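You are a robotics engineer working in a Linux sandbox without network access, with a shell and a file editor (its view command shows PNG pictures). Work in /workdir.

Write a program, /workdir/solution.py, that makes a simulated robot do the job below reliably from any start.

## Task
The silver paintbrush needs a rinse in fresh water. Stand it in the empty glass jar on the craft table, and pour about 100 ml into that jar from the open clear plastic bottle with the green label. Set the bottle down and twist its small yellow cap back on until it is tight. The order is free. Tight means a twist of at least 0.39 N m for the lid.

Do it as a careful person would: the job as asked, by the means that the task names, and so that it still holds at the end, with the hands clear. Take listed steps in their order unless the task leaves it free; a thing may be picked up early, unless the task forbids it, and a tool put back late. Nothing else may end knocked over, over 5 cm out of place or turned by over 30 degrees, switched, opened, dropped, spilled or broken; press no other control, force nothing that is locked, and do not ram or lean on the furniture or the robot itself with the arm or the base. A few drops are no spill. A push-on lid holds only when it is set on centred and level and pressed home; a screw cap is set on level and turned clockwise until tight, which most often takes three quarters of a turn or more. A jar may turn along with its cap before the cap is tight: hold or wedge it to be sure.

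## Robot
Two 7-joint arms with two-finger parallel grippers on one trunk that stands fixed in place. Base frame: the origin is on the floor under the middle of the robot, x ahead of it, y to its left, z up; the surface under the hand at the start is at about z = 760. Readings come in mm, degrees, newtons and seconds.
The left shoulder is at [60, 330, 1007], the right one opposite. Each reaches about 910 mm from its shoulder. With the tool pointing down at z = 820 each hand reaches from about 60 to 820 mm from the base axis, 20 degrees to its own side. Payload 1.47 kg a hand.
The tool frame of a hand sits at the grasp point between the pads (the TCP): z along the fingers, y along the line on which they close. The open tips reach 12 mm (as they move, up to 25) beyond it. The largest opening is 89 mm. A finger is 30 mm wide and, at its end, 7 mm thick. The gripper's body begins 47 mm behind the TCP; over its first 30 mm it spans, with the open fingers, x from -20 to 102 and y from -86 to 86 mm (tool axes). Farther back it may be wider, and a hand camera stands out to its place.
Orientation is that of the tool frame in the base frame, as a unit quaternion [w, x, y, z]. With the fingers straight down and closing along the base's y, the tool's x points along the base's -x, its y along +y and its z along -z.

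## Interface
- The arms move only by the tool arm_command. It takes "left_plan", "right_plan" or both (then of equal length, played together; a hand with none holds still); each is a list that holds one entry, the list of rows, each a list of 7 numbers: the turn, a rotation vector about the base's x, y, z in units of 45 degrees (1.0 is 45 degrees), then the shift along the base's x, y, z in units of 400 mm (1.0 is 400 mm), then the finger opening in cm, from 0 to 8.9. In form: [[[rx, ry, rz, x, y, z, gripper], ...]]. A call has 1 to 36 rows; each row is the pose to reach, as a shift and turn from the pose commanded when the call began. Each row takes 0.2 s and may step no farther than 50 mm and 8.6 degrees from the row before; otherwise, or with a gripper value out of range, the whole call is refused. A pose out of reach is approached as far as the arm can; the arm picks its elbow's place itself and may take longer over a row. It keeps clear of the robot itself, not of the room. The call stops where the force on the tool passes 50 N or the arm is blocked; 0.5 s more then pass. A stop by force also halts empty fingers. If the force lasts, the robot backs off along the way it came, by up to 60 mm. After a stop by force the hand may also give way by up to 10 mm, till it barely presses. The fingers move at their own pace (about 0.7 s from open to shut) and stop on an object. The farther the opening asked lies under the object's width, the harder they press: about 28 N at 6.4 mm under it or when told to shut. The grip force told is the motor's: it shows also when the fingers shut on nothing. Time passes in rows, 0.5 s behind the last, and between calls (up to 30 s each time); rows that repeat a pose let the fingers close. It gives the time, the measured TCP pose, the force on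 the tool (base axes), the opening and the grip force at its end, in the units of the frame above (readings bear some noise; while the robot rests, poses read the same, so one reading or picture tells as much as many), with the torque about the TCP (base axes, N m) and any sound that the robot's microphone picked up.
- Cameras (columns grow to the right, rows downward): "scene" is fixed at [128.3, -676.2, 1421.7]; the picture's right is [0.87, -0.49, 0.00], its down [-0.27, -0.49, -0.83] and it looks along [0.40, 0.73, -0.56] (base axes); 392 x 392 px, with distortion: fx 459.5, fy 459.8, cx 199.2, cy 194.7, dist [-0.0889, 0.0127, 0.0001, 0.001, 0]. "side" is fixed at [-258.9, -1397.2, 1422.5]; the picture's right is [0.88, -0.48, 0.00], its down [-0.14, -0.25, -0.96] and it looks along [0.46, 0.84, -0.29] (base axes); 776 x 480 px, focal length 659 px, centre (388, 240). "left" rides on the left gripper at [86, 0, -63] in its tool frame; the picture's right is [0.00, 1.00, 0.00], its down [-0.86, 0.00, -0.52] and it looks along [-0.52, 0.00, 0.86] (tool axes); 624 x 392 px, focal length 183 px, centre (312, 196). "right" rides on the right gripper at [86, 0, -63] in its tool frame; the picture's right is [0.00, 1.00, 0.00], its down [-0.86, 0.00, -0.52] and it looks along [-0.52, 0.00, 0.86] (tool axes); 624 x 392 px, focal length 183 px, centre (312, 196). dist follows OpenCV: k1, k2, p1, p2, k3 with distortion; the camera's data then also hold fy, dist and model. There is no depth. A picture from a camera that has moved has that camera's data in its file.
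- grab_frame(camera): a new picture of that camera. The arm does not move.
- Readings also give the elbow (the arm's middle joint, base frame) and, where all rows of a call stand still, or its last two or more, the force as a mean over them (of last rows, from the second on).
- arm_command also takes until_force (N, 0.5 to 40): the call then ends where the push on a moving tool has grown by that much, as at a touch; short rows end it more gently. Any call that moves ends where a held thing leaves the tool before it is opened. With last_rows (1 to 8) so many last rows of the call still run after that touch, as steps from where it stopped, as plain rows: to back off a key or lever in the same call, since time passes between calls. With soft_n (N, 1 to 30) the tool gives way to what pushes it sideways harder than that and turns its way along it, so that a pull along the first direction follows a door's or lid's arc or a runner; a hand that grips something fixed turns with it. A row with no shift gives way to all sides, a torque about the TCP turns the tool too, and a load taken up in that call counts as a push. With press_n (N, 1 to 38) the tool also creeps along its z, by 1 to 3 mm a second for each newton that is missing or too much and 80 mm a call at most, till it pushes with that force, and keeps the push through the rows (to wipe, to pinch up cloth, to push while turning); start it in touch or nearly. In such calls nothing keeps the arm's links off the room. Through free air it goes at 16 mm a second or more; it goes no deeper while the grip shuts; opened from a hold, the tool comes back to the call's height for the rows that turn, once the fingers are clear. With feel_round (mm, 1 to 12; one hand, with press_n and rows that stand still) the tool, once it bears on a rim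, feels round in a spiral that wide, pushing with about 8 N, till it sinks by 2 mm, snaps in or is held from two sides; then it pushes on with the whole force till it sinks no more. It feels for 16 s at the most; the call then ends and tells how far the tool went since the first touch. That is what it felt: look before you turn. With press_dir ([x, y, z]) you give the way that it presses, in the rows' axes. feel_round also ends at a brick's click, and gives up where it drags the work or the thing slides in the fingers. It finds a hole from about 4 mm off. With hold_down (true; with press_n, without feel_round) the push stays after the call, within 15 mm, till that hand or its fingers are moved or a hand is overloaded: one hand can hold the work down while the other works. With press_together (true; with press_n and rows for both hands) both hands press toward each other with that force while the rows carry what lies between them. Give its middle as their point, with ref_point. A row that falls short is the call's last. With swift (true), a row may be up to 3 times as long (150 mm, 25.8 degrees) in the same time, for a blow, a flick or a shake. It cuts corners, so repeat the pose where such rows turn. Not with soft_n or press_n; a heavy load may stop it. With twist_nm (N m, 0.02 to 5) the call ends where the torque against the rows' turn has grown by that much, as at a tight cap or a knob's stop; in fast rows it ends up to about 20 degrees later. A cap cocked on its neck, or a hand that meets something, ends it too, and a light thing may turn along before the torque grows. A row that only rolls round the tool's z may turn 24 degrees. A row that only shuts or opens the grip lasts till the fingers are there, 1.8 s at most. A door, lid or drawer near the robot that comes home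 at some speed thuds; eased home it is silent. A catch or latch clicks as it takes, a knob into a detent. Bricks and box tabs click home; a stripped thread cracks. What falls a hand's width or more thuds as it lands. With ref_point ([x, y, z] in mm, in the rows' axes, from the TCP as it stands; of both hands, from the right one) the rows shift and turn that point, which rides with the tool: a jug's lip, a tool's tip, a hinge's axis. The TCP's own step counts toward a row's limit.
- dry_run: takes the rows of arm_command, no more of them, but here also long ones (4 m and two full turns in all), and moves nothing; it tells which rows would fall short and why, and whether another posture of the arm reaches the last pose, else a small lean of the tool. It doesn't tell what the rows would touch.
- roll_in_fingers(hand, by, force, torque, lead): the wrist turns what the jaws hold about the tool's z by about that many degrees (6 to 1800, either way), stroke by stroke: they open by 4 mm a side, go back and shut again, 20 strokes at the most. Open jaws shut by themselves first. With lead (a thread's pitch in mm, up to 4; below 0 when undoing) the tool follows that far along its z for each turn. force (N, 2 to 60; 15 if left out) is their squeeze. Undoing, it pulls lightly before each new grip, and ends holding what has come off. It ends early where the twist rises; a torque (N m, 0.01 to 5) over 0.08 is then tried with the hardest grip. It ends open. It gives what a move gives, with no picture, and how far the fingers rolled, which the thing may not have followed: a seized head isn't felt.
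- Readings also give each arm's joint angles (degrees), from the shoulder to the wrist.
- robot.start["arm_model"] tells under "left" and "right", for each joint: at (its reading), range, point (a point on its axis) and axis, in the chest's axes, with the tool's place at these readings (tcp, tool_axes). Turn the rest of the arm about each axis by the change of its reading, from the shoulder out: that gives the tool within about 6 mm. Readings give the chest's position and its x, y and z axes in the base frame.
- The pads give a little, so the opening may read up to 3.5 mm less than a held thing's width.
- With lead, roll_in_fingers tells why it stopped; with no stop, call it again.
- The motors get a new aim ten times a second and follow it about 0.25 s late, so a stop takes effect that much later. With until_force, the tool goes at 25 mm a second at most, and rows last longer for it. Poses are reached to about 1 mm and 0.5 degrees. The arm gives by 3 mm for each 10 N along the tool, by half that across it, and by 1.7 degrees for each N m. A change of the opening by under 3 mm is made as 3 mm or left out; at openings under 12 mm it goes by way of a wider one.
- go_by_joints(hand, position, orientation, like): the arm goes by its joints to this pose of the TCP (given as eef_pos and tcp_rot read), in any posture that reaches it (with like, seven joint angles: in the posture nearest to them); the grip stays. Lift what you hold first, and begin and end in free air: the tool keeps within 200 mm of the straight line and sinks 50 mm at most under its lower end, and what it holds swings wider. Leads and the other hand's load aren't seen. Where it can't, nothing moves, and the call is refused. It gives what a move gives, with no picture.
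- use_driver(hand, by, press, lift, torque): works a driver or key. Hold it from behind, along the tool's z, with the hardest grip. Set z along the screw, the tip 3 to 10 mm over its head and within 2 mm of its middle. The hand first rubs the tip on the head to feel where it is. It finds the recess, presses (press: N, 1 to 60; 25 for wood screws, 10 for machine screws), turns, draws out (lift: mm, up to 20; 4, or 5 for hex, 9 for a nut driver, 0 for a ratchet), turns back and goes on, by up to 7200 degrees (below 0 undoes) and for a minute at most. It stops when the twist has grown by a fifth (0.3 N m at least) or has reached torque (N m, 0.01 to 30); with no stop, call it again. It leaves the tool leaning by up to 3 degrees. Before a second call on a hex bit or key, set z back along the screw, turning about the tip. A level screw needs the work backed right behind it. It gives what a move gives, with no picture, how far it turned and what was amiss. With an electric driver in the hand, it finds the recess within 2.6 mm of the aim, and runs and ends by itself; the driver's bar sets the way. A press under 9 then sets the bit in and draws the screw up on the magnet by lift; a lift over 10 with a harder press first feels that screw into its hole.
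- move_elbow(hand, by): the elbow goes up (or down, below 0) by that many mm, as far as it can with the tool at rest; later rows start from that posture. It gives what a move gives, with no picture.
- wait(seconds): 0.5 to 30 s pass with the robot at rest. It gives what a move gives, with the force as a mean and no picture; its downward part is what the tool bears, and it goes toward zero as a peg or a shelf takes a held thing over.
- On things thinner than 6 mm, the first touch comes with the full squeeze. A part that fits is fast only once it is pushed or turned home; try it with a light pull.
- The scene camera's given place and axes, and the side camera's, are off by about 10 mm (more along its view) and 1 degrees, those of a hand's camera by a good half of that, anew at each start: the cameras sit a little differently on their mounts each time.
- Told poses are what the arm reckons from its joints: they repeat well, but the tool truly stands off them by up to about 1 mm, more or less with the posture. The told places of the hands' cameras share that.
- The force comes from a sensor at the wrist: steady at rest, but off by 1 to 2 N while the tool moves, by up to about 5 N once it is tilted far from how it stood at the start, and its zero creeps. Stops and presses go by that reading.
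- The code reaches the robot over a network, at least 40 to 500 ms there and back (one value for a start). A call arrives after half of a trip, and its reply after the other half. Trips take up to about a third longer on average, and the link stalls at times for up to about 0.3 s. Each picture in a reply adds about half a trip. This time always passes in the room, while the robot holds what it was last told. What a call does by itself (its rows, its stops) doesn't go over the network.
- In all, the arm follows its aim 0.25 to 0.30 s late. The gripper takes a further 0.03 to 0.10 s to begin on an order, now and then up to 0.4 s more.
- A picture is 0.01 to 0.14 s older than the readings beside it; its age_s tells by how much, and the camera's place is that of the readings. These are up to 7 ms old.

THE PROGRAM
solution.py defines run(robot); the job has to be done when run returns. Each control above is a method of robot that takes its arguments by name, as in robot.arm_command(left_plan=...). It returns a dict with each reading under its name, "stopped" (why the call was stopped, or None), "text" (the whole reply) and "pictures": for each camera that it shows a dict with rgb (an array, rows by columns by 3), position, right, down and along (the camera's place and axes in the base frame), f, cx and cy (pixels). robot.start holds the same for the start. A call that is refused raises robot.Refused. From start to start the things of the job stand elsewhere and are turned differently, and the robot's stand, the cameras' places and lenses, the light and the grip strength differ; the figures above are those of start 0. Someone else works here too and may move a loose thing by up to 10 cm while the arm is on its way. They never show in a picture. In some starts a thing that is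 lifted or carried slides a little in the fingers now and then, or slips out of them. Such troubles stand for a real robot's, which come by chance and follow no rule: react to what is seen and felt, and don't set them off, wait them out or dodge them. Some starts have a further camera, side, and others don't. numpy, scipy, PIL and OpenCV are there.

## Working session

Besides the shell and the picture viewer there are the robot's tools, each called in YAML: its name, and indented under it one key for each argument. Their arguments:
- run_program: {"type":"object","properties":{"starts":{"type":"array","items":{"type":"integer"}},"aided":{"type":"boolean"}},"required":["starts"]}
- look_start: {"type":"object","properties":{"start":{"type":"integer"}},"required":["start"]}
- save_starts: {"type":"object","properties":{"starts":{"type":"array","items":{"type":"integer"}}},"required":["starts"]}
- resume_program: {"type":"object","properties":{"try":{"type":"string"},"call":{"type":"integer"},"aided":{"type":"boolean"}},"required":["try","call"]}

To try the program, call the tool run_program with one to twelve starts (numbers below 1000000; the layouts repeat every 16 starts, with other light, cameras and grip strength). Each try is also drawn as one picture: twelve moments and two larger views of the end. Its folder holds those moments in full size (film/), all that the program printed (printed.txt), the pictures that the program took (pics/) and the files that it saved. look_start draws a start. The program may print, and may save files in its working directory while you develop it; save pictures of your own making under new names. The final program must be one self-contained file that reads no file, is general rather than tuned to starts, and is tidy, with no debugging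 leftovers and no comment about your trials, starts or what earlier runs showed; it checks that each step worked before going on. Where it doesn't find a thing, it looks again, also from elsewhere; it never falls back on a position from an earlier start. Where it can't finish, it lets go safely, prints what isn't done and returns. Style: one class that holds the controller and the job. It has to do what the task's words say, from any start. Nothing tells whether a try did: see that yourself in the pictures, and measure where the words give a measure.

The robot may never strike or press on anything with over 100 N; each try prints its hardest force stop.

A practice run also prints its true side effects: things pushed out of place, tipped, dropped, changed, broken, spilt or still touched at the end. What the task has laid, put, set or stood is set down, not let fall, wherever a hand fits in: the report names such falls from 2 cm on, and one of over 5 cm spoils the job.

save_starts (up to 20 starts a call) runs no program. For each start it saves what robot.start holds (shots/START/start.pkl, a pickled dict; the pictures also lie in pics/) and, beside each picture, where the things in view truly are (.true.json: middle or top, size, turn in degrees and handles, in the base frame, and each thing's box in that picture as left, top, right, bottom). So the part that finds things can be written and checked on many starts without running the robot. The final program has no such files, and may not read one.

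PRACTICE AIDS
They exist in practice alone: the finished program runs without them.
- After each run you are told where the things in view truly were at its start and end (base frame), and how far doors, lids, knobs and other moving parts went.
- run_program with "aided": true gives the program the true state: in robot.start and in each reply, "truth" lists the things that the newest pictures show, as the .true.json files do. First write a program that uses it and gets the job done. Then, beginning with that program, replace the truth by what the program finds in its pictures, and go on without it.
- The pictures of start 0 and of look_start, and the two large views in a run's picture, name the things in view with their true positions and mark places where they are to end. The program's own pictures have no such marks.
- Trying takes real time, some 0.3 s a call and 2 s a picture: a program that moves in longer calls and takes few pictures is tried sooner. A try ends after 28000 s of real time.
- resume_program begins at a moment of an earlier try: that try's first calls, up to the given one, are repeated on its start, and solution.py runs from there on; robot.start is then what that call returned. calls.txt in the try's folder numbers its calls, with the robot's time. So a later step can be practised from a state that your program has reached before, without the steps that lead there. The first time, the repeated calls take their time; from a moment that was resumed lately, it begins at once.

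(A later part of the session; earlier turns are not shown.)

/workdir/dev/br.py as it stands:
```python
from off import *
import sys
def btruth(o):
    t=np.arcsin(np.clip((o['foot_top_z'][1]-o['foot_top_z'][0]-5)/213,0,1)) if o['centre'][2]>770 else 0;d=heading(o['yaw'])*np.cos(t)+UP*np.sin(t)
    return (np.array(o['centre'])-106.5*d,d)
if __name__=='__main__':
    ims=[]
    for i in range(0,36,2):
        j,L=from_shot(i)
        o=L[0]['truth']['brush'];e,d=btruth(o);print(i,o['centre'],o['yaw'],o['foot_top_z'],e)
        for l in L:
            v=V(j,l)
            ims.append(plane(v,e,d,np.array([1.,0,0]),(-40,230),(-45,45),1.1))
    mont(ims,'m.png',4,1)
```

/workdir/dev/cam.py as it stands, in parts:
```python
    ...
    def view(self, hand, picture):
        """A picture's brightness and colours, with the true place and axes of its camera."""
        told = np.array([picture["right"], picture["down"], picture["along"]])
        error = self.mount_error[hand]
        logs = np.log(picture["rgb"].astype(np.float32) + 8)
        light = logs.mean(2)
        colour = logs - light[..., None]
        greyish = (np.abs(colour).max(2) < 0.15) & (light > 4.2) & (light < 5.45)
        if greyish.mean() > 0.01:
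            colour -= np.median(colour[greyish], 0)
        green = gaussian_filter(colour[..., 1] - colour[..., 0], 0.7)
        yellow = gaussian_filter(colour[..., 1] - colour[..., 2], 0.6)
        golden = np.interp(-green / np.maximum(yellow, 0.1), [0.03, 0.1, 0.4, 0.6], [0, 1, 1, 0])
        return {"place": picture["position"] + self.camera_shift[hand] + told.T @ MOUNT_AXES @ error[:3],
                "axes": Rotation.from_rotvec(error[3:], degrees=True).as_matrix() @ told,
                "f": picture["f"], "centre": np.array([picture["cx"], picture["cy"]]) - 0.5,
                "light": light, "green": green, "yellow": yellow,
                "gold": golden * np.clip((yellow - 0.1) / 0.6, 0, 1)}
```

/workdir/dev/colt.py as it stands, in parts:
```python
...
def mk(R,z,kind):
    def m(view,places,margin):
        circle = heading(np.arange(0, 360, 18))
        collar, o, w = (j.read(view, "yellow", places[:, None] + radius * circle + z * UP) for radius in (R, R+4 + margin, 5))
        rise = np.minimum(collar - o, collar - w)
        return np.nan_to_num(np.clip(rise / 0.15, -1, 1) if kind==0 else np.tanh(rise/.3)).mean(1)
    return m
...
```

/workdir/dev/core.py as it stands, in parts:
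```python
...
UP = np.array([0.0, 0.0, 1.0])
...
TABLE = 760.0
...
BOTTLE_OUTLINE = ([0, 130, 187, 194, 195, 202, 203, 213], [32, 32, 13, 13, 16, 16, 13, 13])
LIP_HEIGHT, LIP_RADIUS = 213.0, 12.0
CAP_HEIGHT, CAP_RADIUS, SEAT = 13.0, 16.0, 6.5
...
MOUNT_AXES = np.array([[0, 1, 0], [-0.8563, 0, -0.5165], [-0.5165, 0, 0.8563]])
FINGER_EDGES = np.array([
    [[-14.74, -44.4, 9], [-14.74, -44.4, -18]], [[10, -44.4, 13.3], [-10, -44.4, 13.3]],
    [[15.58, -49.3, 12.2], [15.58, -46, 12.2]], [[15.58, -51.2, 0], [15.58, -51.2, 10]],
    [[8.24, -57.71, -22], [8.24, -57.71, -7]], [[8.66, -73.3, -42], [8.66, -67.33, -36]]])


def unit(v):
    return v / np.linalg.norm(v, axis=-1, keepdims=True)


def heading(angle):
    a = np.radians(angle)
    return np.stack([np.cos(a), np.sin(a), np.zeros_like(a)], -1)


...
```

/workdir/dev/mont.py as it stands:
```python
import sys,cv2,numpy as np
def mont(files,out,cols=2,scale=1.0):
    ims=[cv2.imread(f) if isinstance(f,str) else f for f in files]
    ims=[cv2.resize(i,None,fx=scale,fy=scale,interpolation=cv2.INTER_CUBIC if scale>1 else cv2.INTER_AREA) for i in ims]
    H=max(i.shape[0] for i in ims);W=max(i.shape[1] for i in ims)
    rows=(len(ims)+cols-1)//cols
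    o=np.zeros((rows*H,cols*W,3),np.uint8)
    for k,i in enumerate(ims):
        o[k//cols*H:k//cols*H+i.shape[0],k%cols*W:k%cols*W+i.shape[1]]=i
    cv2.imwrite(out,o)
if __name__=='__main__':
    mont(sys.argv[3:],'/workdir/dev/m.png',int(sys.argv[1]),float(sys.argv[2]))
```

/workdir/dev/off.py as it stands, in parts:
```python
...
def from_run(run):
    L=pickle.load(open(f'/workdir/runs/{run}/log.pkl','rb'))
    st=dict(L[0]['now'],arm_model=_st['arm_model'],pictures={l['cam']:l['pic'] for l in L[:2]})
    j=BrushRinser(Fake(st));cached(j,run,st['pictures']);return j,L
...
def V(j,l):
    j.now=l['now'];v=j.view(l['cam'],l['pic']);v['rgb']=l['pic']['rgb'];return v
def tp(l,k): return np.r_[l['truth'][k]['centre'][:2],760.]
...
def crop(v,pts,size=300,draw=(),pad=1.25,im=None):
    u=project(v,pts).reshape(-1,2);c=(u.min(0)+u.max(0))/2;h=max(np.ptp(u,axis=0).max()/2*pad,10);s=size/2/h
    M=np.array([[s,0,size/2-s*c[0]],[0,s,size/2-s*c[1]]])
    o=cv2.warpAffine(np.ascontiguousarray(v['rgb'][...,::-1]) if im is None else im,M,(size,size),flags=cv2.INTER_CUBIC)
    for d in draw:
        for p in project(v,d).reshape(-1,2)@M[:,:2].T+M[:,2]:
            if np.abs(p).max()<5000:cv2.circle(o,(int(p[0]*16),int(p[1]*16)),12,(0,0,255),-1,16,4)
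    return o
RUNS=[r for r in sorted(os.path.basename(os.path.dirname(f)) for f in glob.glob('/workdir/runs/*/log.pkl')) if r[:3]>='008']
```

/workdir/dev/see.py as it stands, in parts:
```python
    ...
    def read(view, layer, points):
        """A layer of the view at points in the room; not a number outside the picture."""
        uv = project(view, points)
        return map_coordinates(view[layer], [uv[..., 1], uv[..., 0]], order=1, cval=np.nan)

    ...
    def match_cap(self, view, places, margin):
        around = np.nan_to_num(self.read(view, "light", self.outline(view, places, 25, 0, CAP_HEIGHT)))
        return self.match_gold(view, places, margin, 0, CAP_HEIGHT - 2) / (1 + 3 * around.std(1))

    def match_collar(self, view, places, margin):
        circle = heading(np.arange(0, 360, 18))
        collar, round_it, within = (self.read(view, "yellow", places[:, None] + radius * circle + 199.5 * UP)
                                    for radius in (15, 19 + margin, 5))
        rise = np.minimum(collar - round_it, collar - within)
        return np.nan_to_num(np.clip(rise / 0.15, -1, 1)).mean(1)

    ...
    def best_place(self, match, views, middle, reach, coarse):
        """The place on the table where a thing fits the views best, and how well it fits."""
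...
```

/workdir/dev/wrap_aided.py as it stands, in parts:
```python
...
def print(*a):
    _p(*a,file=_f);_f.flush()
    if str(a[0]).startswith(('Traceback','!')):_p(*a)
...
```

View /workdir/dev/m.png

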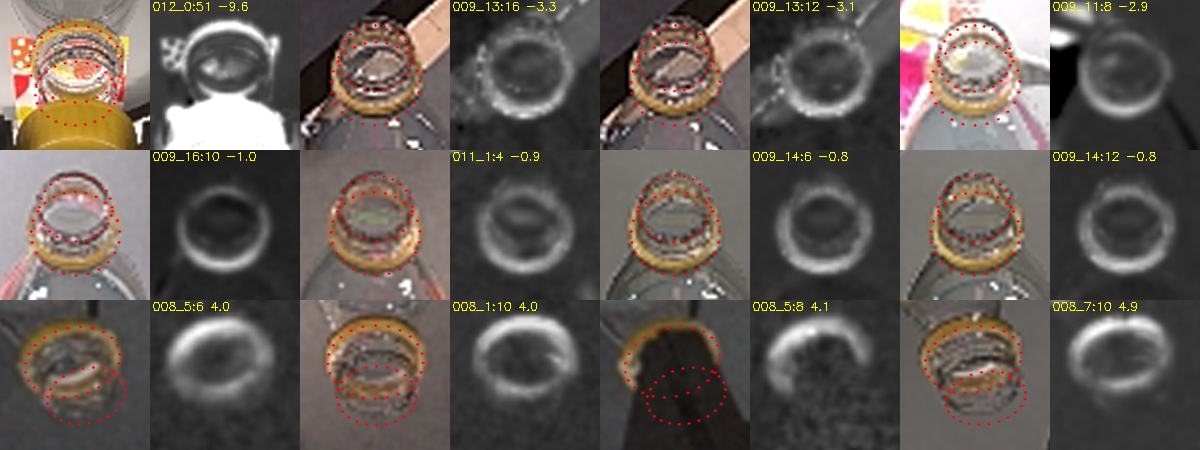

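```bash
cd /workdir/dev; cat > bias.py <<'EOF'
exec(open('colt.py').read().split("for a in [")[0])
O=[]
for j,v,c,d,run,i in D:
    el=np.degrees(np.arctan2(d[2],np.hypot(*d[:2])))
    if el>28:
        p,f=j.best_place(mk(15,199,1),[v],c+[1,1,0],9,2)
        if f[0]>.4 and np.linalg.norm(p-c)<8:O.append((v,p+199*UP,c+199*UP,0,run))
for run in RUNS:
    j,L=from_run(run)
    for i,l in enumerate(L):
        if l['tag'] in('again cap','start','park','again bottle','again brush') and abs(l['truth']['cap']['centre'][2]-766)<2 and l['truth']['cap']['tilt']<5:
            v=V(j,l);c=tp(l,'cap');p,f=j.best_place(j.match_cap,[v],c,9,2)
            if f[0]>.38 and np.linalg.norm(p-c)<7:O.append((v,p+6*UP,c+6*UP,1,run))
print(len(O))
P=np.array([(o[1]-o[0]['place'])@o[0]['axes'].T for o in O]);C=np.array([(o[2]-o[0]['place'])@o[0]['axes'].T for o in O]);U=np.array([o[0]['axes'][:,2] for o in O]);K=np.array([o[3] for o in O]);A=np.array([o[0]['axes'] for o in O])
def res(x):
    c=(C+U*x[6+K][:,None]+A@x[8:11]*1-x[:3])@Rotation.from_rotvec(x[3:6],degrees=True).as_matrix().T
    r=unit(P);e=c-r*np.sum(c*r,1,keepdims=True);return e/np.hypot(0.7,np.linalg.norm(C,axis=1)/300)[:,None],e
for mask in([0]*11,[1,1,1,0,0,0,1,1,0,0,0],[0,0,0,1,1,1,1,1,0,0,0],[1]*8+[0]*3,[1]*10+[0]):
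    m=np.array(mask);x=least_squares(lambda x:np.r_[res(x*m)[0].ravel(),x*.01],np.zeros(11),loss='soft_l1').x*m
    e=res(x)[1];dist=np.linalg.norm(C,axis=1)
    print(x,'rms',res(x)[0].std(0),'near',e[dist<200].std(0),e[dist<200].mean(0),(dist<200).sum())
EOF
python bias.py
```

```text
Still running in the background as job /tmp/bash_jobs.1000/5214b3f64b37 (pid 4445).
```

```bash
cd /workdir/dev; cat > bias0.py <<'EOF'
from off import *
def mk(j,R,z):
    def m(view,places,margin):
        circle = heading(np.arange(0, 360, 18))
        collar, o, w = (j.read(view, "yellow", places[:, None] + radius * circle + z * UP) for radius in (R, R+4 + margin, 5))
        return np.nan_to_num(np.tanh(np.minimum(collar - o, collar - w)/.3)).mean(1)
    return m
O=[]
for run in RUNS:
    j,L=from_run(run)
    for i,l in enumerate(L):
        if l['tag'] not in('again bottle','start','park','again cap','again brush'):continue
        v=V(j,l);g=dict(place=v['place'],axes=v['axes'],cam=l['cam']);b=l['truth']['bottle'];cz=l['truth']['cap']['centre'][2]
        if abs(b['centre'][2]-866)<2 and b['tilt']<0.3 and cz<900:
            c=tp(l,'bottle');d=v['place']-c-199*UP
            if d[2]>0.5*np.hypot(*d[:2]):
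                p,f=j.best_place(mk(j,15,199),[v],c+[1,1,0],9,2)
                if f[0]>.4 and np.linalg.norm(p-c)<8:O.append((g,p+199*UP,c+199*UP,0,run))
        if abs(cz-766)<2 and l['truth']['cap']['tilt']<5:
            c=tp(l,'cap');p,f=j.best_place(j.match_cap,[v],c,9,2)
            if f[0]>.38 and np.linalg.norm(p-c)<7:O.append((g,p+6*UP,c+6*UP,1,run))
pickle.dump(O,open('bias.pkl','wb'));print(len(O))
EOF
cat > bias.py <<'EOF'
from off import *
O=pickle.load(open('bias.pkl','rb'))
P=np.array([(o[1]-o[0]['place'])@o[0]['axes'].T for o in O]);C=np.array([(o[2]-o[0]['place'])@o[0]['axes'].T for o in O]);U=np.array([o[0]['axes'][:,2] for o in O]);K=np.array([o[3] for o in O]);A=np.array([o[0]['axes'] for o in O]);H=np.array([o[0]['cam']=='left' for o in O])
def res(x):
    c=(C+U*x[6+K][:,None]+A@x[8:11]*1-x[:3])@Rotation.from_rotvec(x[3:6],degrees=True).as_matrix().T
    r=unit(P);e=c-r*np.sum(c*r,1,keepdims=True);return e/np.hypot(0.7,np.linalg.norm(C,axis=1)/300)[:,None],e
for mask in([0]*11,[1,1,1,0,0,0,1,1,0,0,0],[0,0,0,1,1,1,1,1,0,0,0],[1]*8+[0]*3,[1]*10+[0]):
    m=np.array(mask);x=least_squares(lambda x:np.r_[res(x*m)[0].ravel(),x*.01],np.zeros(11),loss='soft_l1').x*m
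    e=res(x)[1];dist=np.linalg.norm(C,axis=1)
    print(x,'rms',res(x)[0].std(0),'near',e[dist<270].std(0),e[dist<270].mean(0),(dist<270).sum(),res(x)[0][H].mean(0),res(x)[0][~H].mean(0))
EOF
timeout 500 python bias0.py; python bias.py
```

```text
538
[0. 0. 0. 0. 0. 0. 0. 0. 0. 0. 0.] rms [0.8  0.78 0.48] near [0.86 0.77 0.36] [ 0.08  1.   -0.34] 172 [-0.01  0.65 -0.18] [ 0.4   0.95 -0.47]
[ 0.08  1.1  -2.24  0.   -0.    0.   -0.42  0.41  0.    0.    0.  ] rms [0.62 0.73 0.29] near [0.67 0.63 0.22] [ 0.01 -0.14  0.01] 172 [-0.07  0.01  0.03] [ 0.12  0.11 -0.03]
[ 0.    0.    0.    0.17 -0.05  0.03 -0.95 -0.39  0.    0.    0.  ] rms [0.73 0.84 0.38] near [0.77 0.81 0.34] [-0.11  0.41 -0.27] 172 [-0.18 -0.14 -0.21] [ 0.13  0.33 -0.31]
[-0.15  0.6  -2.23  0.1  -0.04  0.02 -0.44  0.38  0.    0.    0.  ] rms [0.62 0.71 0.29] near [0.66 0.62 0.22] [ 0.06 -0.04  0.01] 172 [-0.07 -0.03  0.01] [ 0.08  0.07 -0.  ]
[-0.14  0.6  -2.22  0.1  -0.05  0.02 -0.44  0.39  0.02  0.01  0.  ] rms [0.62 0.71 0.29] near [0.66 0.62 0.21] [ 0.06 -0.04  0.01] 172 [-0.07 -0.04  0.01] [ 0.08  0.08 -0.  ]
```

```bash
cd /workdir/dev; python - <<'EOF'
import re,numpy as np
s=open('core.py').read()
a=s.index('FINGER_EDGES = ');b=s.index('\n\n\ndef unit')
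s=s[:a]+'''FINGER_EDGES = np.array([
    [[-14.44, -44.4, 6.6], [-14.44, -44.4, -20.4]], [[10.3, -44.4, 10.9], [-9.7, -44.4, 10.9]],
    [[15.88, -49.3, 9.8], [15.88, -46, 9.8]], [[15.88, -51.2, -2.4], [15.88, -51.2, 7.6]],
    [[8.54, -57.71, -24.4], [8.54, -57.71, -9.4]], [[8.96, -73.3, -44.4], [8.96, -67.33, -38.4]]])'''+s[b:]
s=s.replace("LIP_HEIGHT, LIP_RADIUS = 213.0, 12.0","LIP_HEIGHT, LIP_RADIUS, COLLAR_HEIGHT = 213.0, 12.0, 198.6")
open('core.py','w').write(s)
s=open('see.py').read()
s=s.replace("places[:, None] + radius * circle + 199.5 * UP)","places[:, None] + radius * circle + COLLAR_HEIGHT * UP)").replace("np.nan_to_num(np.clip(rise / 0.15, -1, 1)).mean(1)","np.nan_to_num(np.tanh(rise / 0.18)).mean(1)").replace("margin, 0, CAP_HEIGHT - 2)","margin, 0, CAP_HEIGHT - 1.2)")
open('see.py','w').write(s)
s=open('cam.py').read()
s=s.replace('''"light": light, "green"''','''"light": light, "white": gaussian_filter(logs.min(2), 0.5), "green"''')
open('cam.py','w').write(s)
EOF
rm -r cal; timeout 500 python bias0.py; python bias.py
```

```text
568
[0. 0. 0. 0. 0. 0. 0. 0. 0. 0. 0.] rms [0.63 0.74 0.32] near [0.68 0.67 0.23] [ 0.12 -0.04  0.02] 163 [0.01 0.16 0.02] [ 0.2   0.2  -0.09]
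[ 0.11  0.14 -0.09 -0.   -0.   -0.   -0.4  -0.14  0.    0.    0.  ] rms [0.62 0.76 0.3 ] near [0.66 0.66 0.22] [ 0.02 -0.18  0.04] 163 [-0.07  0.    0.04] [ 0.1   0.09 -0.03]
[ 0.    0.    0.    0.05 -0.03  0.03 -0.4  -0.04  0.    0.    0.  ] rms [0.62 0.74 0.29] near [0.65 0.65 0.22] [ 0.01 -0.19  0.04] 163 [-0.09 -0.07  0.01] [ 0.06  0.06 -0.02]
[-0.11 -0.36 -0.05  0.1  -0.04  0.03 -0.43 -0.13  0.    0.    0.  ] rms [0.62 0.73 0.29] near [0.65 0.65 0.22] [ 0.07 -0.07  0.03] 163 [-0.06 -0.04  0.01] [0.05 0.06 0.  ]
[-0.09 -0.36 -0.03  0.1  -0.04  0.03 -0.43 -0.11  0.03 -0.01  0.  ] rms [0.62 0.73 0.29] near [0.65 0.65 0.22] [ 0.07 -0.07  0.03] 163 [-0.06 -0.04  0.01] [0.05 0.06 0.  ]
```

```bash
cd /workdir/dev; sed -i 's/213.0, 12.0, 198.6/213.0, 12.0, 198.2/' core.py; cat >> see.py <<'EOF'

    def match_brush(self, view, ends, alongs, margin):
        """A white ridge that starts as a point on a calm ground and thickens along its way."""
        steps = np.arange(-21, 141, 7)[:, None]
        points = ends[:, None] + steps * alongs[:, None]
        sideways = unit(np.cross(alongs, view["place"] - ends))[:, None]
        half = np.interp(steps, [0, 100], [1.3, 5.3])
        ridge = np.minimum(*(self.read(view, "white", points + side * np.maximum(half - margin, 0) * sideways)
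                             - self.read(view, "white", points + side * (half + margin) * sideways)
                             for side in (1, -1)))
        ridge = np.nan_to_num(np.tanh(ridge / 0.1))
        around = self.read(view, "white", ends[:, None] + 22 * heading(np.arange(0, 360, 30)))
        busy = np.nan_to_num(np.diff(np.percentile(around, [20, 80], axis=1), axis=0)[0], nan=1)
        return (ridge[:, 4:].mean(1) - 0.3 * np.maximum(ridge[:, :3], 0).mean(1)) / (1 + busy)

    def best_brush(self, views, middle, reach, pitches):
        """The handle's end and the direction of the brush that fit best; the last view is searched."""
        def lying(end, yaw, pitch):
            return end, unit(heading(yaw) + np.tan(np.radians(pitch))[..., None] * UP)

        def fits(view, guesses):
            margin = 1.2 * np.linalg.norm(middle - view["place"]) / view["f"]
            return np.concatenate([self.match_brush(view, *lying(part[:, :3], *part[:, 3:].T), margin)
                                   for part in np.array_split(guesses, len(guesses) // 10000 + 1)])

        view = views[-1]
        ridges = cv2.morphologyEx(view["white"], cv2.MORPH_TOPHAT, np.ones((7, 7)))
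        ridges -= cv2.medianBlur(np.uint8(100 * np.minimum(ridges, 2)), 11) / 15
        pixels = np.argwhere(ridges > 0.04)[:, ::-1]
        rays = np.c_[(pixels - view["centre"]) / view["f"], np.ones(len(pixels))] @ view["axes"]
        ends = view["place"] + rays * (TABLE + 2 - view["place"][2]) / np.minimum(rays[:, 2:], -0.01)
        ends = ends[np.all(np.abs(ends - middle)[:, :2] < reach, 1)]
        ends = np.r_[ends[::len(ends) // 1500 + 1], [middle]]
        guesses = np.array([[*end, yaw, pitches[0]] for end in ends for yaw in range(0, 360, 3)])
        best = guesses[fits(view, guesses).argmax()]
        for step in (2, 1, 0.4):
            grid = np.arange(-2, 2.1) * step
            guesses = np.array([[*best[:3] + 3 * a * heading(best[3]) + b * heading(best[3] + 90), best[3] + c, pitch]
                                for a, b, c, pitch in product(grid, grid, np.arange(-3, 3.1, 0.5) * step, pitches)])
            marks = np.array([fits(view, guesses) for view in views])
            best = guesses[marks.sum(0).argmax()]
        return lying(best[:3], *best[3:]), marks[:, marks.sum(0).argmax()]
EOF
cat > ev3.py <<'EOF'
from br import *
import collections
S=collections.defaultdict(list)
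for run in RUNS:
    j,L=from_run(run);I=[i for i,l in enumerate(L) if l['tag']=='again brush'][:2]
    if not I or run[:3]=='008' and run[-1] not in '12':continue
    e,d=btruth(L[I[0]]['truth']['brush']);vs=[V(j,L[i]) for i in I];out=[]
    for k,(w,mid,reach,P) in enumerate(((vs[:1],np.array([500,0,762.]),(330,600),[5]),(vs,e+[10,10,3],125,np.arange(0,17,2)))):
        t=time.time();(p,a),f=j.best_brush(w,mid,reach,P);t=time.time()-t
        m0=j.match_brush
        j.match_brush=lambda v,E,A,mg:m0(v,E,A,mg)*((np.abs(E[:,0]-e[0])>12)|(np.abs(E[:,1]-e[1]-90)>135)|(A@d<.8))
        (q,b),g=j.best_brush(w[-1:],mid,reach,[5]);j.match_brush=m0
        out+=[(p-e)[:2].round(1),np.degrees([np.arctan2(a[1],a[0]),np.arcsin(a[2])]).round(1),f,'F',q[:2].round(),np.degrees(np.arctan2(b[1],b[0])).round(),g,round(t,1),'|']
    print(run[1:3]+run[8:],*out)
EOF
timeout 550 python ev3.py
```

```text
08t1 [ 1.1 -4.8] [88.  5.] [0.96] F [694. 214.] 124.0 [0.91] 1.1 | [ 0.4 -5.9] [89.6  8. ] [0.94 0.93] F [698. -40.] 169.0 [0.17] 1.2 |
08t2 [ 2.  -2.7] [87.6  5. ] [0.88] F [688. 141.] 122.0 [0.81] 1.4 | [1.5 4.7] [90.1 10. ] [0.84 0.9 ] F [601. -47.] 98.0 [0.25] 1.0 |
09t0 [0.1 5.3] [87.4  5. ] [0.94] F [598. 580.] 95.0 [0.9] 1.1 | [-0.3  1.7] [89.9 10. ] [0.92 0.88] F [599. -89.] 97.0 [0.17] 1.3 |
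09t1 [1.7 4.2] [88.  5.] [0.95] F [692. 219.] 127.0 [0.93] 1.3 | [ 0.7 -1.7] [89.2  8. ] [0.91 0.93] F [650. -34.] 101.0 [0.23] 1.2 |
09t10 [-0.9 -4.6] [87.8  5. ] [0.97] F [530. 292.] -67.0 [0.72] 1.1 | [ 0.2 -8.2] [89.3  6. ] [0.92 0.96] F [629. -16.] -94.0 [0.16] 1.2 |
09t11 [1.4 2. ] [89.  5.] [0.94] F [ 553. -223.] -90.0 [0.59] 1.5 | [0.8 2. ] [89.6  8. ] [0.94 0.96] F [731. -21.] 176.0 [0.4] 1.3 |
09t12 [-0.7 -4.8] [89.  5.] [0.95] F [561. 393.] -60.0 [0.91] 1.1 | [-0.7 -5.6] [89.6  8. ] [0.95 0.93] F [810. -74.] -8.0 [0.16] 1.0 |
09t13 [-0.2 -3.5] [88.  5.] [0.97] F [641. 573.] 95.0 [0.89] 1.1 | [ 0.1 -1.9] [89.7  8. ] [0.94 0.95] F [582. -74.] -0.0 [0.19] 1.1 |
09t14 [ 1.8 -3.6] [88.  5.] [0.95] F [550. 322.] -61.0 [0.82] 1.1 | [ 1.4 -3.9] [90.2 10. ] [0.91 0.94] F [525. -79.] 3.0 [0.19] 1.0 |
09t15 [ 0.9 -5.8] [88.3  5. ] [0.96] F [476. 380.] -62.0 [0.88] 0.8 | [0.8 4.7] [89.4 10. ] [0.95 0.89] F [674.  33.] -172.0 [0.3] 1.0 |
09t16 [2.2 6.8] [87.1  5. ] [0.9] F [680. 200.] 128.0 [0.94] 1.3 | [ 1.8 -2.2] [90. 10.] [0.85 0.9 ] F [532. -72.] 0.0 [0.2] 1.0 |
09t17 [1.5 4.2] [88.3  5. ] [0.92] F [229. 222.] -88.0 [0.79] 1.4 | [1.  3.2] [89.8  8. ] [0.9  0.93] F [649.   3.] 95.0 [0.45] 0.9 |
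09t8 [ 2.6 -4.6] [88.2  5. ] [0.95] F [516. 396.] -63.0 [0.89] 1.2 | [ 1.2 -4.8] [89.5 10. ] [0.92 0.94] F [603.   8.] 98.0 [0.39] 1.1 |
09t9 [ 1.1 -6.4] [89.2  5. ] [0.94] F [ 706. -170.] -92.0 [0.43] 1.0 | [ 0.4 -5.3] [89.  4.] [0.93 0.96] F [647.  12.] 163.0 [0.26] 1.3 |
10t2 [ 2.4 -2.6] [87.9  5. ] [0.91] F [687. 142.] 123.0 [0.82] 1.1 | [ 1.3 -5.9] [89.8 10. ] [0.89 0.89] F [575. -35.] 147.0 [0.18] 0.9 |
10t3 [ 1.5 -5.1] [87.5  5. ] [0.96] F [484. 271.] -67.0 [0.89] 1.2 | [ 1.6 -4.7] [89.4  8. ] [0.94 0.94] F [572. -84.] 96.0 [0.22] 1.1 |
12t0 [-1.9 -2.1] [86.8  5. ] [0.87] F [598. 580.] 95.0 [0.91] 1.2 | [-1.   2.5] [89.3  8. ] [0.87 0.89] F [ 625. -107.] -91.0 [0.2] 1.2 |
12t12 [ 0.9 -1.7] [88.6  5. ] [0.95] F [528. 369.] -61.0 [0.85] 1.0 | [ 0.6 -4.1] [89.3  6. ] [0.93 0.98] F [706.  69.] 124.0 [0.3] 1.4 |
12t5 [3.4 2. ] [88.5  5. ] [0.94] F [598. 567.] 96.0 [0.89] 0.9 | [ 1.9 -3.7] [89.9 10. ] [0.92 0.96] F [ 770. -182.] -8.0 [0.16] 1.0 |
12t9 [-0.1 14.3] [88.1  5. ] [0.93] F [632. 129.] -93.0 [0.73] 1.0 | [ 0.7 -1. ] [89.6  8. ] [0.93 0.96] F [547. -39.] 74.0 [0.46] 1.4 |
```

```bash
cd /workdir/dev; python - <<'EOF'
s=open('see.py').read()
a=s.index('        ridge = np.nan_to_num(np.tanh(ridge / 0.1))');b=s.index('    def best_brush')
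s=s[:a]+'''        ridge = np.nan_to_num(ridge / (np.abs(ridge) + 0.07))
        ground = np.hstack([self.read(view, "white", points[:, :9:2] + k * sideways) for k in (-20, -9, 9, 20)])
        busy = np.maximum(np.nan_to_num(ground.std(1), nan=1) - 0.15, 0)
        return (ridge[:, 4:].mean(1) - 0.3 * np.maximum(ridge[:, :3], 0).mean(1)) / (1 + 3 * busy)

'''+s[b:]
open('see.py','w').write(s)
EOF
sed -i 's/np.arange(0,17,2)/np.arange(0,17,1.5)/' ev3.py; timeout 550 python ev3.py
```

```text
08t1 [-0.3 -7.1] [87.5  5. ] [0.77] F [689. 227.] 126.0 [0.69] 1.1 | [-0.  -6.5] [89.3  9. ] [0.78 0.71] F [651. -40.] 100.0 [0.1] 1.2 |
08t2 [ 0.9 -4.7] [87.2  5. ] [0.67] F [560. 366.] -65.0 [0.57] 1.3 | [ -0.8 -18.7] [88.7  9. ] [0.59 0.69] F [600. -40.] 97.0 [0.14] 1.0 |
09t0 [-0.1  5.4] [87.5  5. ] [0.75] F [599. 580.] 95.0 [0.71] 1.1 | [-0.9 -3.8] [89.3  9. ] [0.72 0.74] F [599. -89.] 97.0 [0.11] 1.3 |
09t1 [1. 3.] [87.7  5. ] [0.77] F [694. 213.] 123.0 [0.7] 1.2 | [-0.3 -4.3] [88.8  9. ] [0.74 0.74] F [651. -41.] 100.0 [0.12] 1.2 |
09t10 [ 4.1 27.9] [90.2  5. ] [0.65] F [601. 424.] -66.0 [0.49] 1.0 | [ -1.2 -14.7] [88.8  6. ] [0.73 0.69] F [629. -23.] -96.0 [0.13] 1.1 |
09t11 [0.2 9.1] [88.2  5. ] [0.73] F [ 553. -220.] -90.0 [0.56] 1.4 | [ 0.2 -4.1] [89.3  7.5] [0.73 0.71] F [ 704. -215.] -90.0 [0.14] 1.2 |
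09t12 [-1.3 -4.8] [88.6  5. ] [0.78] F [601. 414.] -64.0 [0.58] 0.9 | [-0.9 -5.6] [89.3  7.5] [0.78 0.68] F [651.  85.] 95.0 [0.2] 1.0 |
09t13 [-1.3 -6.4] [87.7  5. ] [0.74] F [642. 570.] 96.0 [0.75] 1.0 | [-0.3 -6.1] [88.9  6. ] [0.73 0.7 ] F [ 679. -123.] -95.0 [0.15] 1.1 |
09t14 [ 0.4 -3.5] [87.3  5. ] [0.76] F [532. 340.] -59.0 [0.56] 1.0 | [ 0.7 -5.1] [89.7  9. ] [0.74 0.73] F [586. -31.] -12.0 [0.11] 1.1 |
09t15 [ 0.2 -6.4] [88.  5.] [0.7] F [477. 385.] -66.0 [0.69] 0.8 | [ 0.5 -7.8] [89.3  7.5] [0.68 0.65] F [670.  34.] -170.0 [0.18] 1.1 |
09t16 [2.3 3.8] [87.6  5. ] [0.73] F [600. 583.] 95.0 [0.7] 1.4 | [ 0.8 -2.5] [89.2  9. ] [0.67 0.69] F [650. -89.] 87.0 [0.11] 1.1 |
09t17 [0.7 3.6] [87.8  5. ] [0.74] F [527. 336.] -65.0 [0.79] 1.3 | [ 0.1 -3.4] [89.3  9. ] [0.7  0.69] F [650.  -5.] 95.0 [0.21] 1.0 |
09t8 [ 2.3 -4.2] [88.  5.] [0.78] F [595. 436.] -65.0 [0.58] 1.2 | [ 1.4 -4.8] [89.7 10.5] [0.76 0.72] F [601.  15.] 98.0 [0.18] 1.2 |
09t9 [  0.2 -10.6] [89.  5.] [0.73] F [ 706. -170.] -92.0 [0.47] 1.0 | [ 0.6 -8.8] [91.4 16.5] [0.74 0.82] F [ 728. -191.] -80.0 [0.16] 1.3 |
10t2 [ 1.9 11.2] [87.3  5. ] [0.71] F [477. 337.] -65.0 [0.71] 1.1 | [ 1.  -2.5] [89.7 10.5] [0.7  0.58] F [597. -52.] 93.0 [0.13] 1.0 |
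10t3 [ 1.  -7.4] [87.5  5. ] [0.75] F [479. 286.] -68.0 [0.73] 1.2 | [  0.5 -14.3] [89.   7.5] [0.72 0.71] F [ 772. -182.] -7.0 [0.11] 1.0 |
12t0 [-0.5  5. ] [87.5  5. ] [0.72] F [598. 583.] 95.0 [0.73] 1.1 | [-1.3 -1. ] [88.9  7.5] [0.68 0.77] F [600. -90.] 97.0 [0.11] 1.2 |
12t12 [-0.1 -0.5] [87.9  5. ] [0.75] F [727. 284.] 123.0 [0.57] 1.0 | [-0.8 -7.4] [88.8  7.5] [0.77 0.79] F [706.  69.] 123.0 [0.16] 1.5 |
12t5 [ 1.2 -8.7] [87.7  5. ] [0.76] F [653. 149.] 124.0 [0.73] 0.9 | [ 0.6 -7.7] [89.3  9. ] [0.77 0.73] F [668. -97.] -4.0 [0.14] 1.0 |
12t9 [-0.  15.5] [87.7  5. ] [0.67] F [ 705. -176.] -93.0 [0.47] 1.0 | [ -0.6 -10.1] [89.  6.] [0.73 0.83] F [547. -39.] 74.0 [0.44] 1.4 |
```

```bash
cd /workdir/dev; python - <<'EOF'
s=open('see.py').read()
a=s.index('        steps = np.arange(-21, 141, 7)');b=s.index('    def best_brush')
s=s[:a]+'''        steps = np.r_[-14:0:4, 2:30:5, 35:141:7][:, None]
        points = ends[:, None] + steps * alongs[:, None]
        sideways = unit(np.cross(alongs, view["place"] - ends))[:, None]
        half = np.interp(steps, [0, 100], [1.3, 5.3])
        ridge = np.minimum(*(self.read(view, "white", points + side * np.maximum(half - margin, 0) * sideways)
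                             - self.read(view, "white", points + side * (half + margin) * sideways)
                             for side in (1, -1)))
        ridge = np.nan_to_num(np.tanh(ridge / 0.08))
        point = ridge[:, 4:10].mean(1) - np.maximum(ridge[:, :4], 0).mean(1) / 2
        ground = np.hstack([self.read(view, "white", points[:, :12:3] + k * sideways) for k in (-20, -9, 9, 20)])
        busy = np.maximum(np.nan_to_num(ground.std(1), nan=1) - 0.2, 0)
        return np.sqrt(np.maximum(point, 0)) * ridge[:, 10:].mean(1) / (1 + 3 * busy)

'''+s[b:]
open('see.py','w').write(s)
EOF
timeout 550 python ev3.py
```

```text
08t1 [-0.1  4.8] [87.2  5. ] [0.97] F [691. 222.] 124.0 [0.88] 1.1 | [0.1 0.5] [89.3  9. ] [0.96 0.95] F [ 805. -160.] 0.0 [0.07] 1.2 |
08t2 [2.3 1.2] [87.7  5. ] [0.9] F [486. 327.] -63.0 [0.79] 1.3 | [ 1.3 -1.1] [89.8 10.5] [0.89 0.74] F [673.   5.] 170.0 [0.11] 1.1 |
09t0 [-0.3 12.6] [86.9  5. ] [0.96] F [598. 586.] 95.0 [0.88] 1.2 | [-0.5 -0.2] [89.7  9. ] [0.87 0.92] F [637. -88.] 168.0 [0.05] 1.3 |
09t1 [ 0.6 12.1] [87.2  5. ] [0.98] F [685. 234.] 123.0 [0.77] 1.1 | [ 0.4 -2.5] [89.7  9. ] [0.91 0.97] F [ 812. -160.] 0.0 [0.07] 1.3 |
09t10 [-0.8 -3.4] [88.  5.] [0.98] F [682. 284.] 128.0 [0.61] 1.0 | [-0.2 -1.5] [89.3  7.5] [0.99 0.88] F [668.  27.] 180.0 [0.07] 1.1 |
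09t11 [0.9 2.5] [88.7  5. ] [0.98] F [ 554. -271.] -91.0 [0.7] 1.6 | [ 1.6 -1.1] [90.4  9. ] [0.92 0.86] F [679. -55.] -94.0 [0.11] 1.4 |
09t12 [-0.1  2. ] [89.3  5. ] [0.99] F [607. 408.] -65.0 [0.71] 1.0 | [-0.6  0.4] [89.7  7.5] [0.99 0.91] F [810. -72.] -11.0 [0.05] 1.1 |
09t13 [-0.   0.8] [88.3  5. ] [0.98] F [643. 569.] 97.0 [0.94] 1.1 | [ 0.5 -1.3] [89.7  7.5] [0.97 0.95] F [652. -52.] 93.0 [0.18] 1.2 |
09t14 [0.4 8.5] [86.6  5. ] [0.93] F [560. 307.] -63.0 [0.57] 1.1 | [ 0.8 -0.3] [89.1  7.5] [0.95 0.96] F [606. -64.] 94.0 [0.09] 1.1 |
09t15 [ 0.4 -3. ] [88.5  5. ] [0.95] F [481. 374.] -63.0 [0.8] 0.8 | [ 0.5 -2.4] [89.2  9. ] [0.95 0.94] F [577. -31.] 116.0 [0.15] 1.1 |
09t16 [ 1.9 10.2] [86.7  5. ] [0.91] F [675. 209.] 128.0 [0.81] 1.5 | [ 1.7 -0.6] [90.  10.5] [0.88 0.85] F [685. -63.] -173.0 [0.15] 1.2 |
09t17 [-142.1  429.1] [-63.   5.] [0.93] F [534. 322.] -63.0 [0.93] 1.6 | [ 1.  -0.4] [89.5  7.5] [0.87 0.94] F [650.  -0.] 95.0 [0.26] 1.1 |
09t8 [ 6.7 26. ] [90.8  5. ] [0.93] F [520. 390.] -64.0 [0.7] 1.2 | [ 2.  -1.8] [89.8  9. ] [0.94 0.95] F [671.  33.] -173.0 [0.16] 1.2 |
09t9 [ 0.6 -4.6] [89.2  5. ] [0.98] F [ 730. -169.] -92.0 [0.54] 1.1 | [ 0.6 -5.2] [89.  3.] [0.96 0.99] F [ 729. -171.] -84.0 [0.15] 1.4 |
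10t2 [ 2.3 -1.9] [87.7  5. ] [0.93] F [485. 328.] -63.0 [0.7] 1.2 | [ 1.6 -2.7] [90.  10.5] [0.86 0.71] F [ 761. -159.] -0.0 [0.07] 1.0 |
10t3 [ 2.6 -2. ] [88.3  5. ] [0.97] F [483. 273.] -63.0 [0.74] 1.2 | [ 1.5 -1.9] [89.   7.5] [0.95 0.93] F [ 773. -183.] -6.0 [0.08] 1.1 |
12t0 [-0.3  0.2] [87.7  5. ] [0.87] F [599. 585.] 96.0 [0.91] 1.1 | [-1.1  1.1] [89.3  9. ] [0.89 0.94] F [ 626. -106.] -91.0 [0.12] 1.3 |
12t12 [ 0.5 -0.5] [88.2  5. ] [0.99] F [575. 377.] -64.0 [0.62] 1.0 | [ 0.  -1.1] [89.6  9. ] [0.99 0.99] F [571.  34.] 41.0 [0.1] 1.4 |
12t5 [ 2.9 -2.3] [88.6  5. ] [0.98] F [649. 157.] 123.0 [0.94] 1.0 | [ 2.  -2.4] [90.2  9. ] [0.97 0.96] F [ 773. -183.] -5.0 [0.07] 1.1 |
12t9 [ 1.1 -4.7] [88.9  5. ] [0.97] F [ 705. -168.] -93.0 [0.55] 1.0 | [ 0.5 -4. ] [89.1  4.5] [0.93 0.99] F [ 730. -171.] -84.0 [0.13] 1.4 |
```

```bash
cd /workdir/dev; cat > br3.py <<'EOF'
from br import *
ims=[]
for run,x,y,yaw in(('009_start17',534,322,-63),('012_start5',649,157,123),('008_start1',691,222,124),('012_start0',599,585,96),('009_start11',554,-271,-91),('009_start15',481,374,-63)):
    j,L=from_run(run);l=[l for l in L if l['tag']=='again brush'][0];v=V(j,l);e=np.array([x,y,762.]);d=unit(heading(yaw)+0.087*UP)
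    P=e+np.arange(0,141,20)[:,None]*d;ims.append(crop(v,P,200,[P],1.8));ims.append(crop(v,P,200,[],1.8,cv2.cvtColor(np.clip((v['white']-3)*100,0,255).astype(np.uint8),8)))
mont(ims,'m.png',6,1)
EOF
python br3.py
```

```text
(no output)
```

View /workdir/dev/m.png

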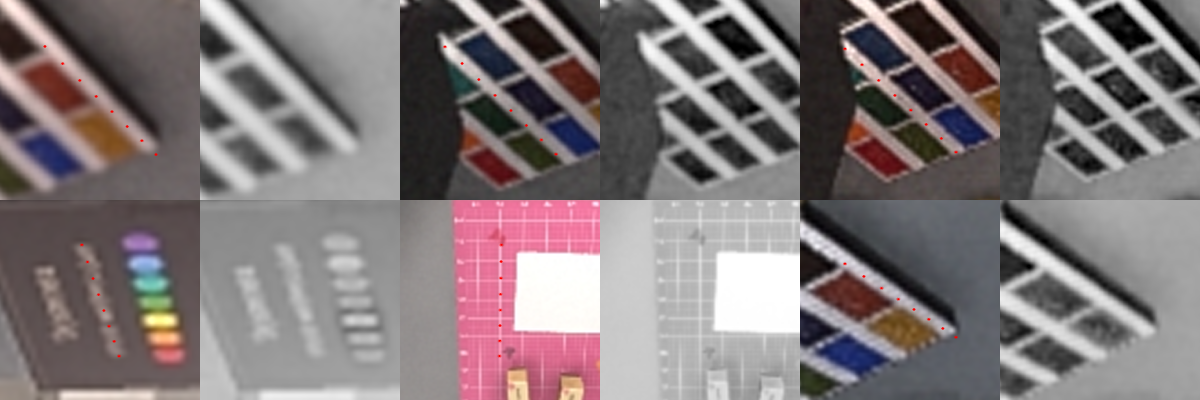

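```bash
cd /workdir/dev; python - <<'EOF'
s=open('see.py').read()
a=s.index('        ground = np.hstack(');b=s.index('    def best_brush')
s=s[:a]+'''        ground = np.hstack([self.read(view, "plain", points[:, :12:2] + k * sideways) for k in (-18, -9, 9, 18)])
        bare = np.nan_to_num(ground).mean(1) ** 2
        return np.sqrt(np.maximum(point, 0)) * ridge[:, 10:].mean(1) * (0.5 + 0.5 * bare)

'''+s[b:]
open('see.py','w').write(s)
s=open('cam.py').read()
s=s.replace('''        return {"place"''','''        plain = (np.interp(np.hypot(green, yellow), [0.1, 0.25], [1, 0])
                 * np.interp(light - np.median(light), [-0.4, -0.15], [0, 1]))
        return {"place"''').replace('''"yellow": yellow,
''','''"yellow": yellow, "plain": plain,
''')
open('cam.py','w').write(s)
EOF
timeout 550 python ev3.py | sed 's/  */ /g'
```

```text
08t1 [-0.1 4.8] [87.2 5. ] [0.97] F [229. -37.] 87.0 [0.57] 1.1 | [0.1 0.5] [89.3 9. ] [0.96 0.85] F [ 805. -160.] 0.0 [0.07] 1.2 |
08t2 [2.3 1.2] [87.7 5. ] [0.89] F [679. 160.] 123.0 [0.55] 1.4 | [ 1.1 -1.9] [89.7 10.5] [0.84 0.82] F [673. 5.] 169.0 [0.14] 1.0 |
09t0 [-0.3 12.6] [86.9 5. ] [0.96] F [604. 63.] 122.0 [0.51] 1.2 | [-0.1 -1.4] [89.9 9. ] [0.87 0.83] F [593. -27.] -19.0 [0.09] 1.4 |
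09t1 [ 0.6 12.1] [87.2 5. ] [0.98] F [230. 142.] -87.0 [0.58] 1.2 | [ 1.2 -1.3] [89.5 7.5] [0.96 0.85] F [ 812. -160.] 0.0 [0.08] 1.3 |
09t10 [-0.8 -3.4] [88. 5.] [0.96] F [694. 165.] 121.0 [0.62] 1.1 | [ 0.2 -2.8] [89.7 7.5] [0.94 0.88] F [602. 46.] 92.0 [0.17] 1.2 |
09t11 [1.4 2. ] [89. 5.] [0.96] F [ 554. -272.] -91.0 [0.38] 1.6 | [1.4 1.9] [89.9 7.5] [0.96 0.81] F [679. -40.] -93.0 [0.15] 1.3 |
09t12 [-1.5 12.5] [87.2 5. ] [0.89] F [648. 166.] 124.0 [0.52] 1.0 | [-0.2 1.6] [89.5 6. ] [0.94 0.87] F [811. -73.] -10.0 [0.07] 1.1 |
09t13 [-0.2 0.9] [88.2 5. ] [0.96] F [ 227. -164.] -87.0 [0.62] 1.2 | [ 0.5 -1.3] [89.7 7.5] [0.94 0.88] F [651. -43.] 92.0 [0.18] 1.3 |
09t14 [0.4 8.5] [86.6 5. ] [0.93] F [604. 63.] 124.0 [0.52] 1.1 | [ 1.4 -0.3] [89.4 7.5] [0.96 0.87] F [606. -64.] 93.0 [0.12] 1.2 |
09t15 [ 0.4 -2.5] [88.5 5. ] [0.86] F [482. 373.] -64.0 [0.53] 1.0 | [ 0.5 -2.4] [89.2 9. ] [0.88 0.86] F [670. 34.] -170.0 [0.21] 1.2 |
09t16 [ 1.9 10.2] [86.7 5. ] [0.91] F [682. 102.] 123.0 [0.58] 1.8 | [ 2. -1.4] [90. 10.5] [0.84 0.84] F [669. -70.] 180.0 [0.16] 1.3 |
09t17 [1. 4.3] [87.9 5. ] [0.91] F [230. 192.] -90.0 [0.58] 1.7 | [ 1.4 -0.4] [89.7 7.5] [0.89 0.87] F [649. 4.] 95.0 [0.29] 1.2 |
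09t8 [ 3.3 -1.7] [89. 5.] [0.96] F [522. 389.] -65.0 [0.54] 1.5 | [ 2.2 -1.8] [90. 9.] [0.95 0.85] F [683. 36.] -171.0 [0.19] 1.4 |
09t9 [ 0.7 -4.6] [89.2 5. ] [0.9] F [ 730. -169.] -92.0 [0.29] 1.3 | [ 0.8 -4.6] [89.2 4.5] [0.89 0.89] F [628. 44.] -92.0 [0.14] 1.7 |
10t2 [ 2.3 -1.9] [87.7 5. ] [0.93] F [605. 116.] 124.0 [0.52] 1.4 | [ 1.3 -2.3] [89.8 10.5] [0.83 0.83] F [ 761. -159.] -0.0 [0.07] 1.2 |
10t3 [ 2.3 -2.6] [88.1 5. ] [0.98] F [606. 60.] 125.0 [0.52] 1.5 | [ 1.5 -1.9] [89. 7.5] [0.95 0.88] F [ 773. -183.] -6.0 [0.12] 1.3 |
12t0 [-0.7 -1. ] [87.5 5. ] [0.87] F [600. 335.] -65.0 [0.51] 1.5 | [-1.1 1.1] [89.3 9. ] [0.89 0.85] F [ 756. -181.] -7.0 [0.1] 1.5 |
12t12 [ 0.5 -0.5] [88.2 5. ] [0.99] F [227. -30.] -87.0 [0.62] 1.2 | [ 0. -1.1] [89.6 9. ] [0.99 0.89] F [571. 34.] 41.0 [0.16] 1.7 |
12t5 [ 2.9 -2.3] [88.6 5. ] [0.97] F [606. 60.] 126.0 [0.52] 1.2 | [ 1.9 -2.5] [90. 9.] [0.97 0.87] F [ 773. -183.] -5.0 [0.11] 1.1 |
12t9 [-0.1 9.6] [87.6 5. ] [0.86] F [ 705. -168.] -93.0 [0.29] 1.3 | [-0.1 -4. ] [88.8 4.5] [0.85 0.9 ] F [663. 58.] 165.0 [0.09] 1.7 |
```

```bash
cd /workdir/dev; cat > lie.py <<'EOF'
from off import *
import collections
S=collections.defaultdict(list)
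for run in RUNS:
    j,L=from_run(run)
    for i,l in enumerate(L):
        o=l['truth']['cap']
        if l['tag'] not in('again cap','search cap','start','park') or abs(o['centre'][2]-766)>2:continue
        v=V(j,l);c,f=j.best_place(j.match_cap,[v],tp(l,'cap'),9,2)
        if f[0]<.3:continue
        d=v['place']-c;a=np.degrees(np.arctan2(d[1],d[0]));r=lambda lay,R,A:j.read(v,lay,c+R*heading(a+A)+13*UP)
        A=np.arange(0,360,15);F=np.arange(120,241,15);N=np.arange(-60,61,15)
        S[(int(np.linalg.norm(d)//150),o['tilt']>90)].append([np.median(r('light',14.5,A)-r('light',10.5,A)),np.median(r('light',14.5,F)-r('light',10.5,F)),np.median(r('light',14.5,A))-np.median(r('light',7,A)),np.median(r('light',9,A))-np.median(r('light',26,A)),np.median(r('yellow',14,A))-np.median(r('yellow',7,A))])
for k in sorted(S):
    A=np.array(S[k]);print(k,len(A),'min',A.min(0),'max',A.max(0))
EOF
python lie.py
```

```text
(0, False) 5 min [-0.2  -0.11 -0.16  0.14 -0.27] max [-0.07 -0.07 -0.05  0.24 -0.14]
(1, False) 66 min [-0.39 -0.52 -0.51 -0.02 -0.57] max [0.09 0.04 0.1  0.52 0.3 ]
(1, True) 6 min [ 0.66  0.77  0.49 -0.77 -0.29] max [ 1.07  1.25  1.07 -0.44 -0.04]
(2, False) 87 min [-0.26 -0.16 -0.27  0.06 -0.61] max [ 0.04  0.16  0.09  0.43 -0.03]
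(2, True) 7 min [ 0.18  0.18  0.2  -0.4  -0.39] max [ 0.51  0.68  0.46 -0.24 -0.1 ]
(3, False) 71 min [-0.17 -0.16 -0.08  0.09 -0.63] max [ 0.02  0.12  0.12  0.28 -0.31]
(3, True) 1 min [ 0.3   0.32  0.4  -0.43 -0.47] max [ 0.3   0.32  0.4  -0.43 -0.47]
(4, False) 33 min [-0.17 -0.23 -0.11  0.08 -0.56] max [-0.02  0.04  0.08  0.28 -0.28]
(5, False) 21 min [-0.26 -0.18 -0.13  0.19 -0.45] max [-0.06  0.02 -0.02  0.36 -0.28]
```

```bash
cd /workdir/dev; cat lv3.py; python - <<'EOF'
from off import *
j,L=from_run('012_start0');print(L[40]['truth']['jar'],L[40]['truth']['bottle'])
EOF
grep -h "ml" ../runs/012_start0/*.txt | head -5; ls ../runs/012_start0; python lv3.py
```

```text
from off import *
ims=[]
for s in (0,5,9,12):
    j,L=from_run(f'012_start{s}');I=[i for i,l in enumerate(L) if l['tag'].startswith('level')]
    rows=[[],[],[]]
    for k in I:
        l=L[k];v=V(j,l);c=tp(l,'jar')
        if k==I[0]:e=v['light']
        g=gaussian_filter(v['light']-e,0.5)
        z=np.arange(45,0,-0.25)[:,None,None]*UP;d=v['place']-c;a=np.degrees(np.arctan2(d[1],d[0]))
        near=c+39.5*heading(a+np.arange(-50,51,2.))+z;far=c-39.5*heading(a+np.arange(-60,61,2.))+z
        for r,P in zip(rows,(near,far)):r.append(np.median(sample(g,project(v,P)),1))
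    im=np.vstack([np.array(r).T for r in rows[:2]])
    ims.append(cv2.cvtColor(cv2.resize(np.clip(128+im*600,0,255).astype(np.uint8),(600,500),interpolation=cv2.INTER_NEAREST),8))
    d=np.clip(128+g*400,0,255).astype(np.uint8)
    ims.append(crop(v,np.r_[ring(c,43,0),ring(c,43,60)],500,[],1.1,cv2.cvtColor(d,8)))
mont(ims,'m.png',4,0.75)
{'name': 'rinsing jar', 'centre': [324.0, -156.0, 810.0], 'size': [86.0, 86.0, 100.0], 'yaw': -31.0, 'tilt': 0, 'foot_top_z': [760.0, 860.0]} {'name': 'water bottle', 'centre': [382.0, -256.0, 896.0], 'size': [64.0, 64.0, 213.0], 'yaw': -137.0, 'tilt': 86, 'foot_top_z': [850.0, 942.0]}
calls.txt
film
film.png
log.pkl
out.txt
pics
printed.txt
solution.py
```

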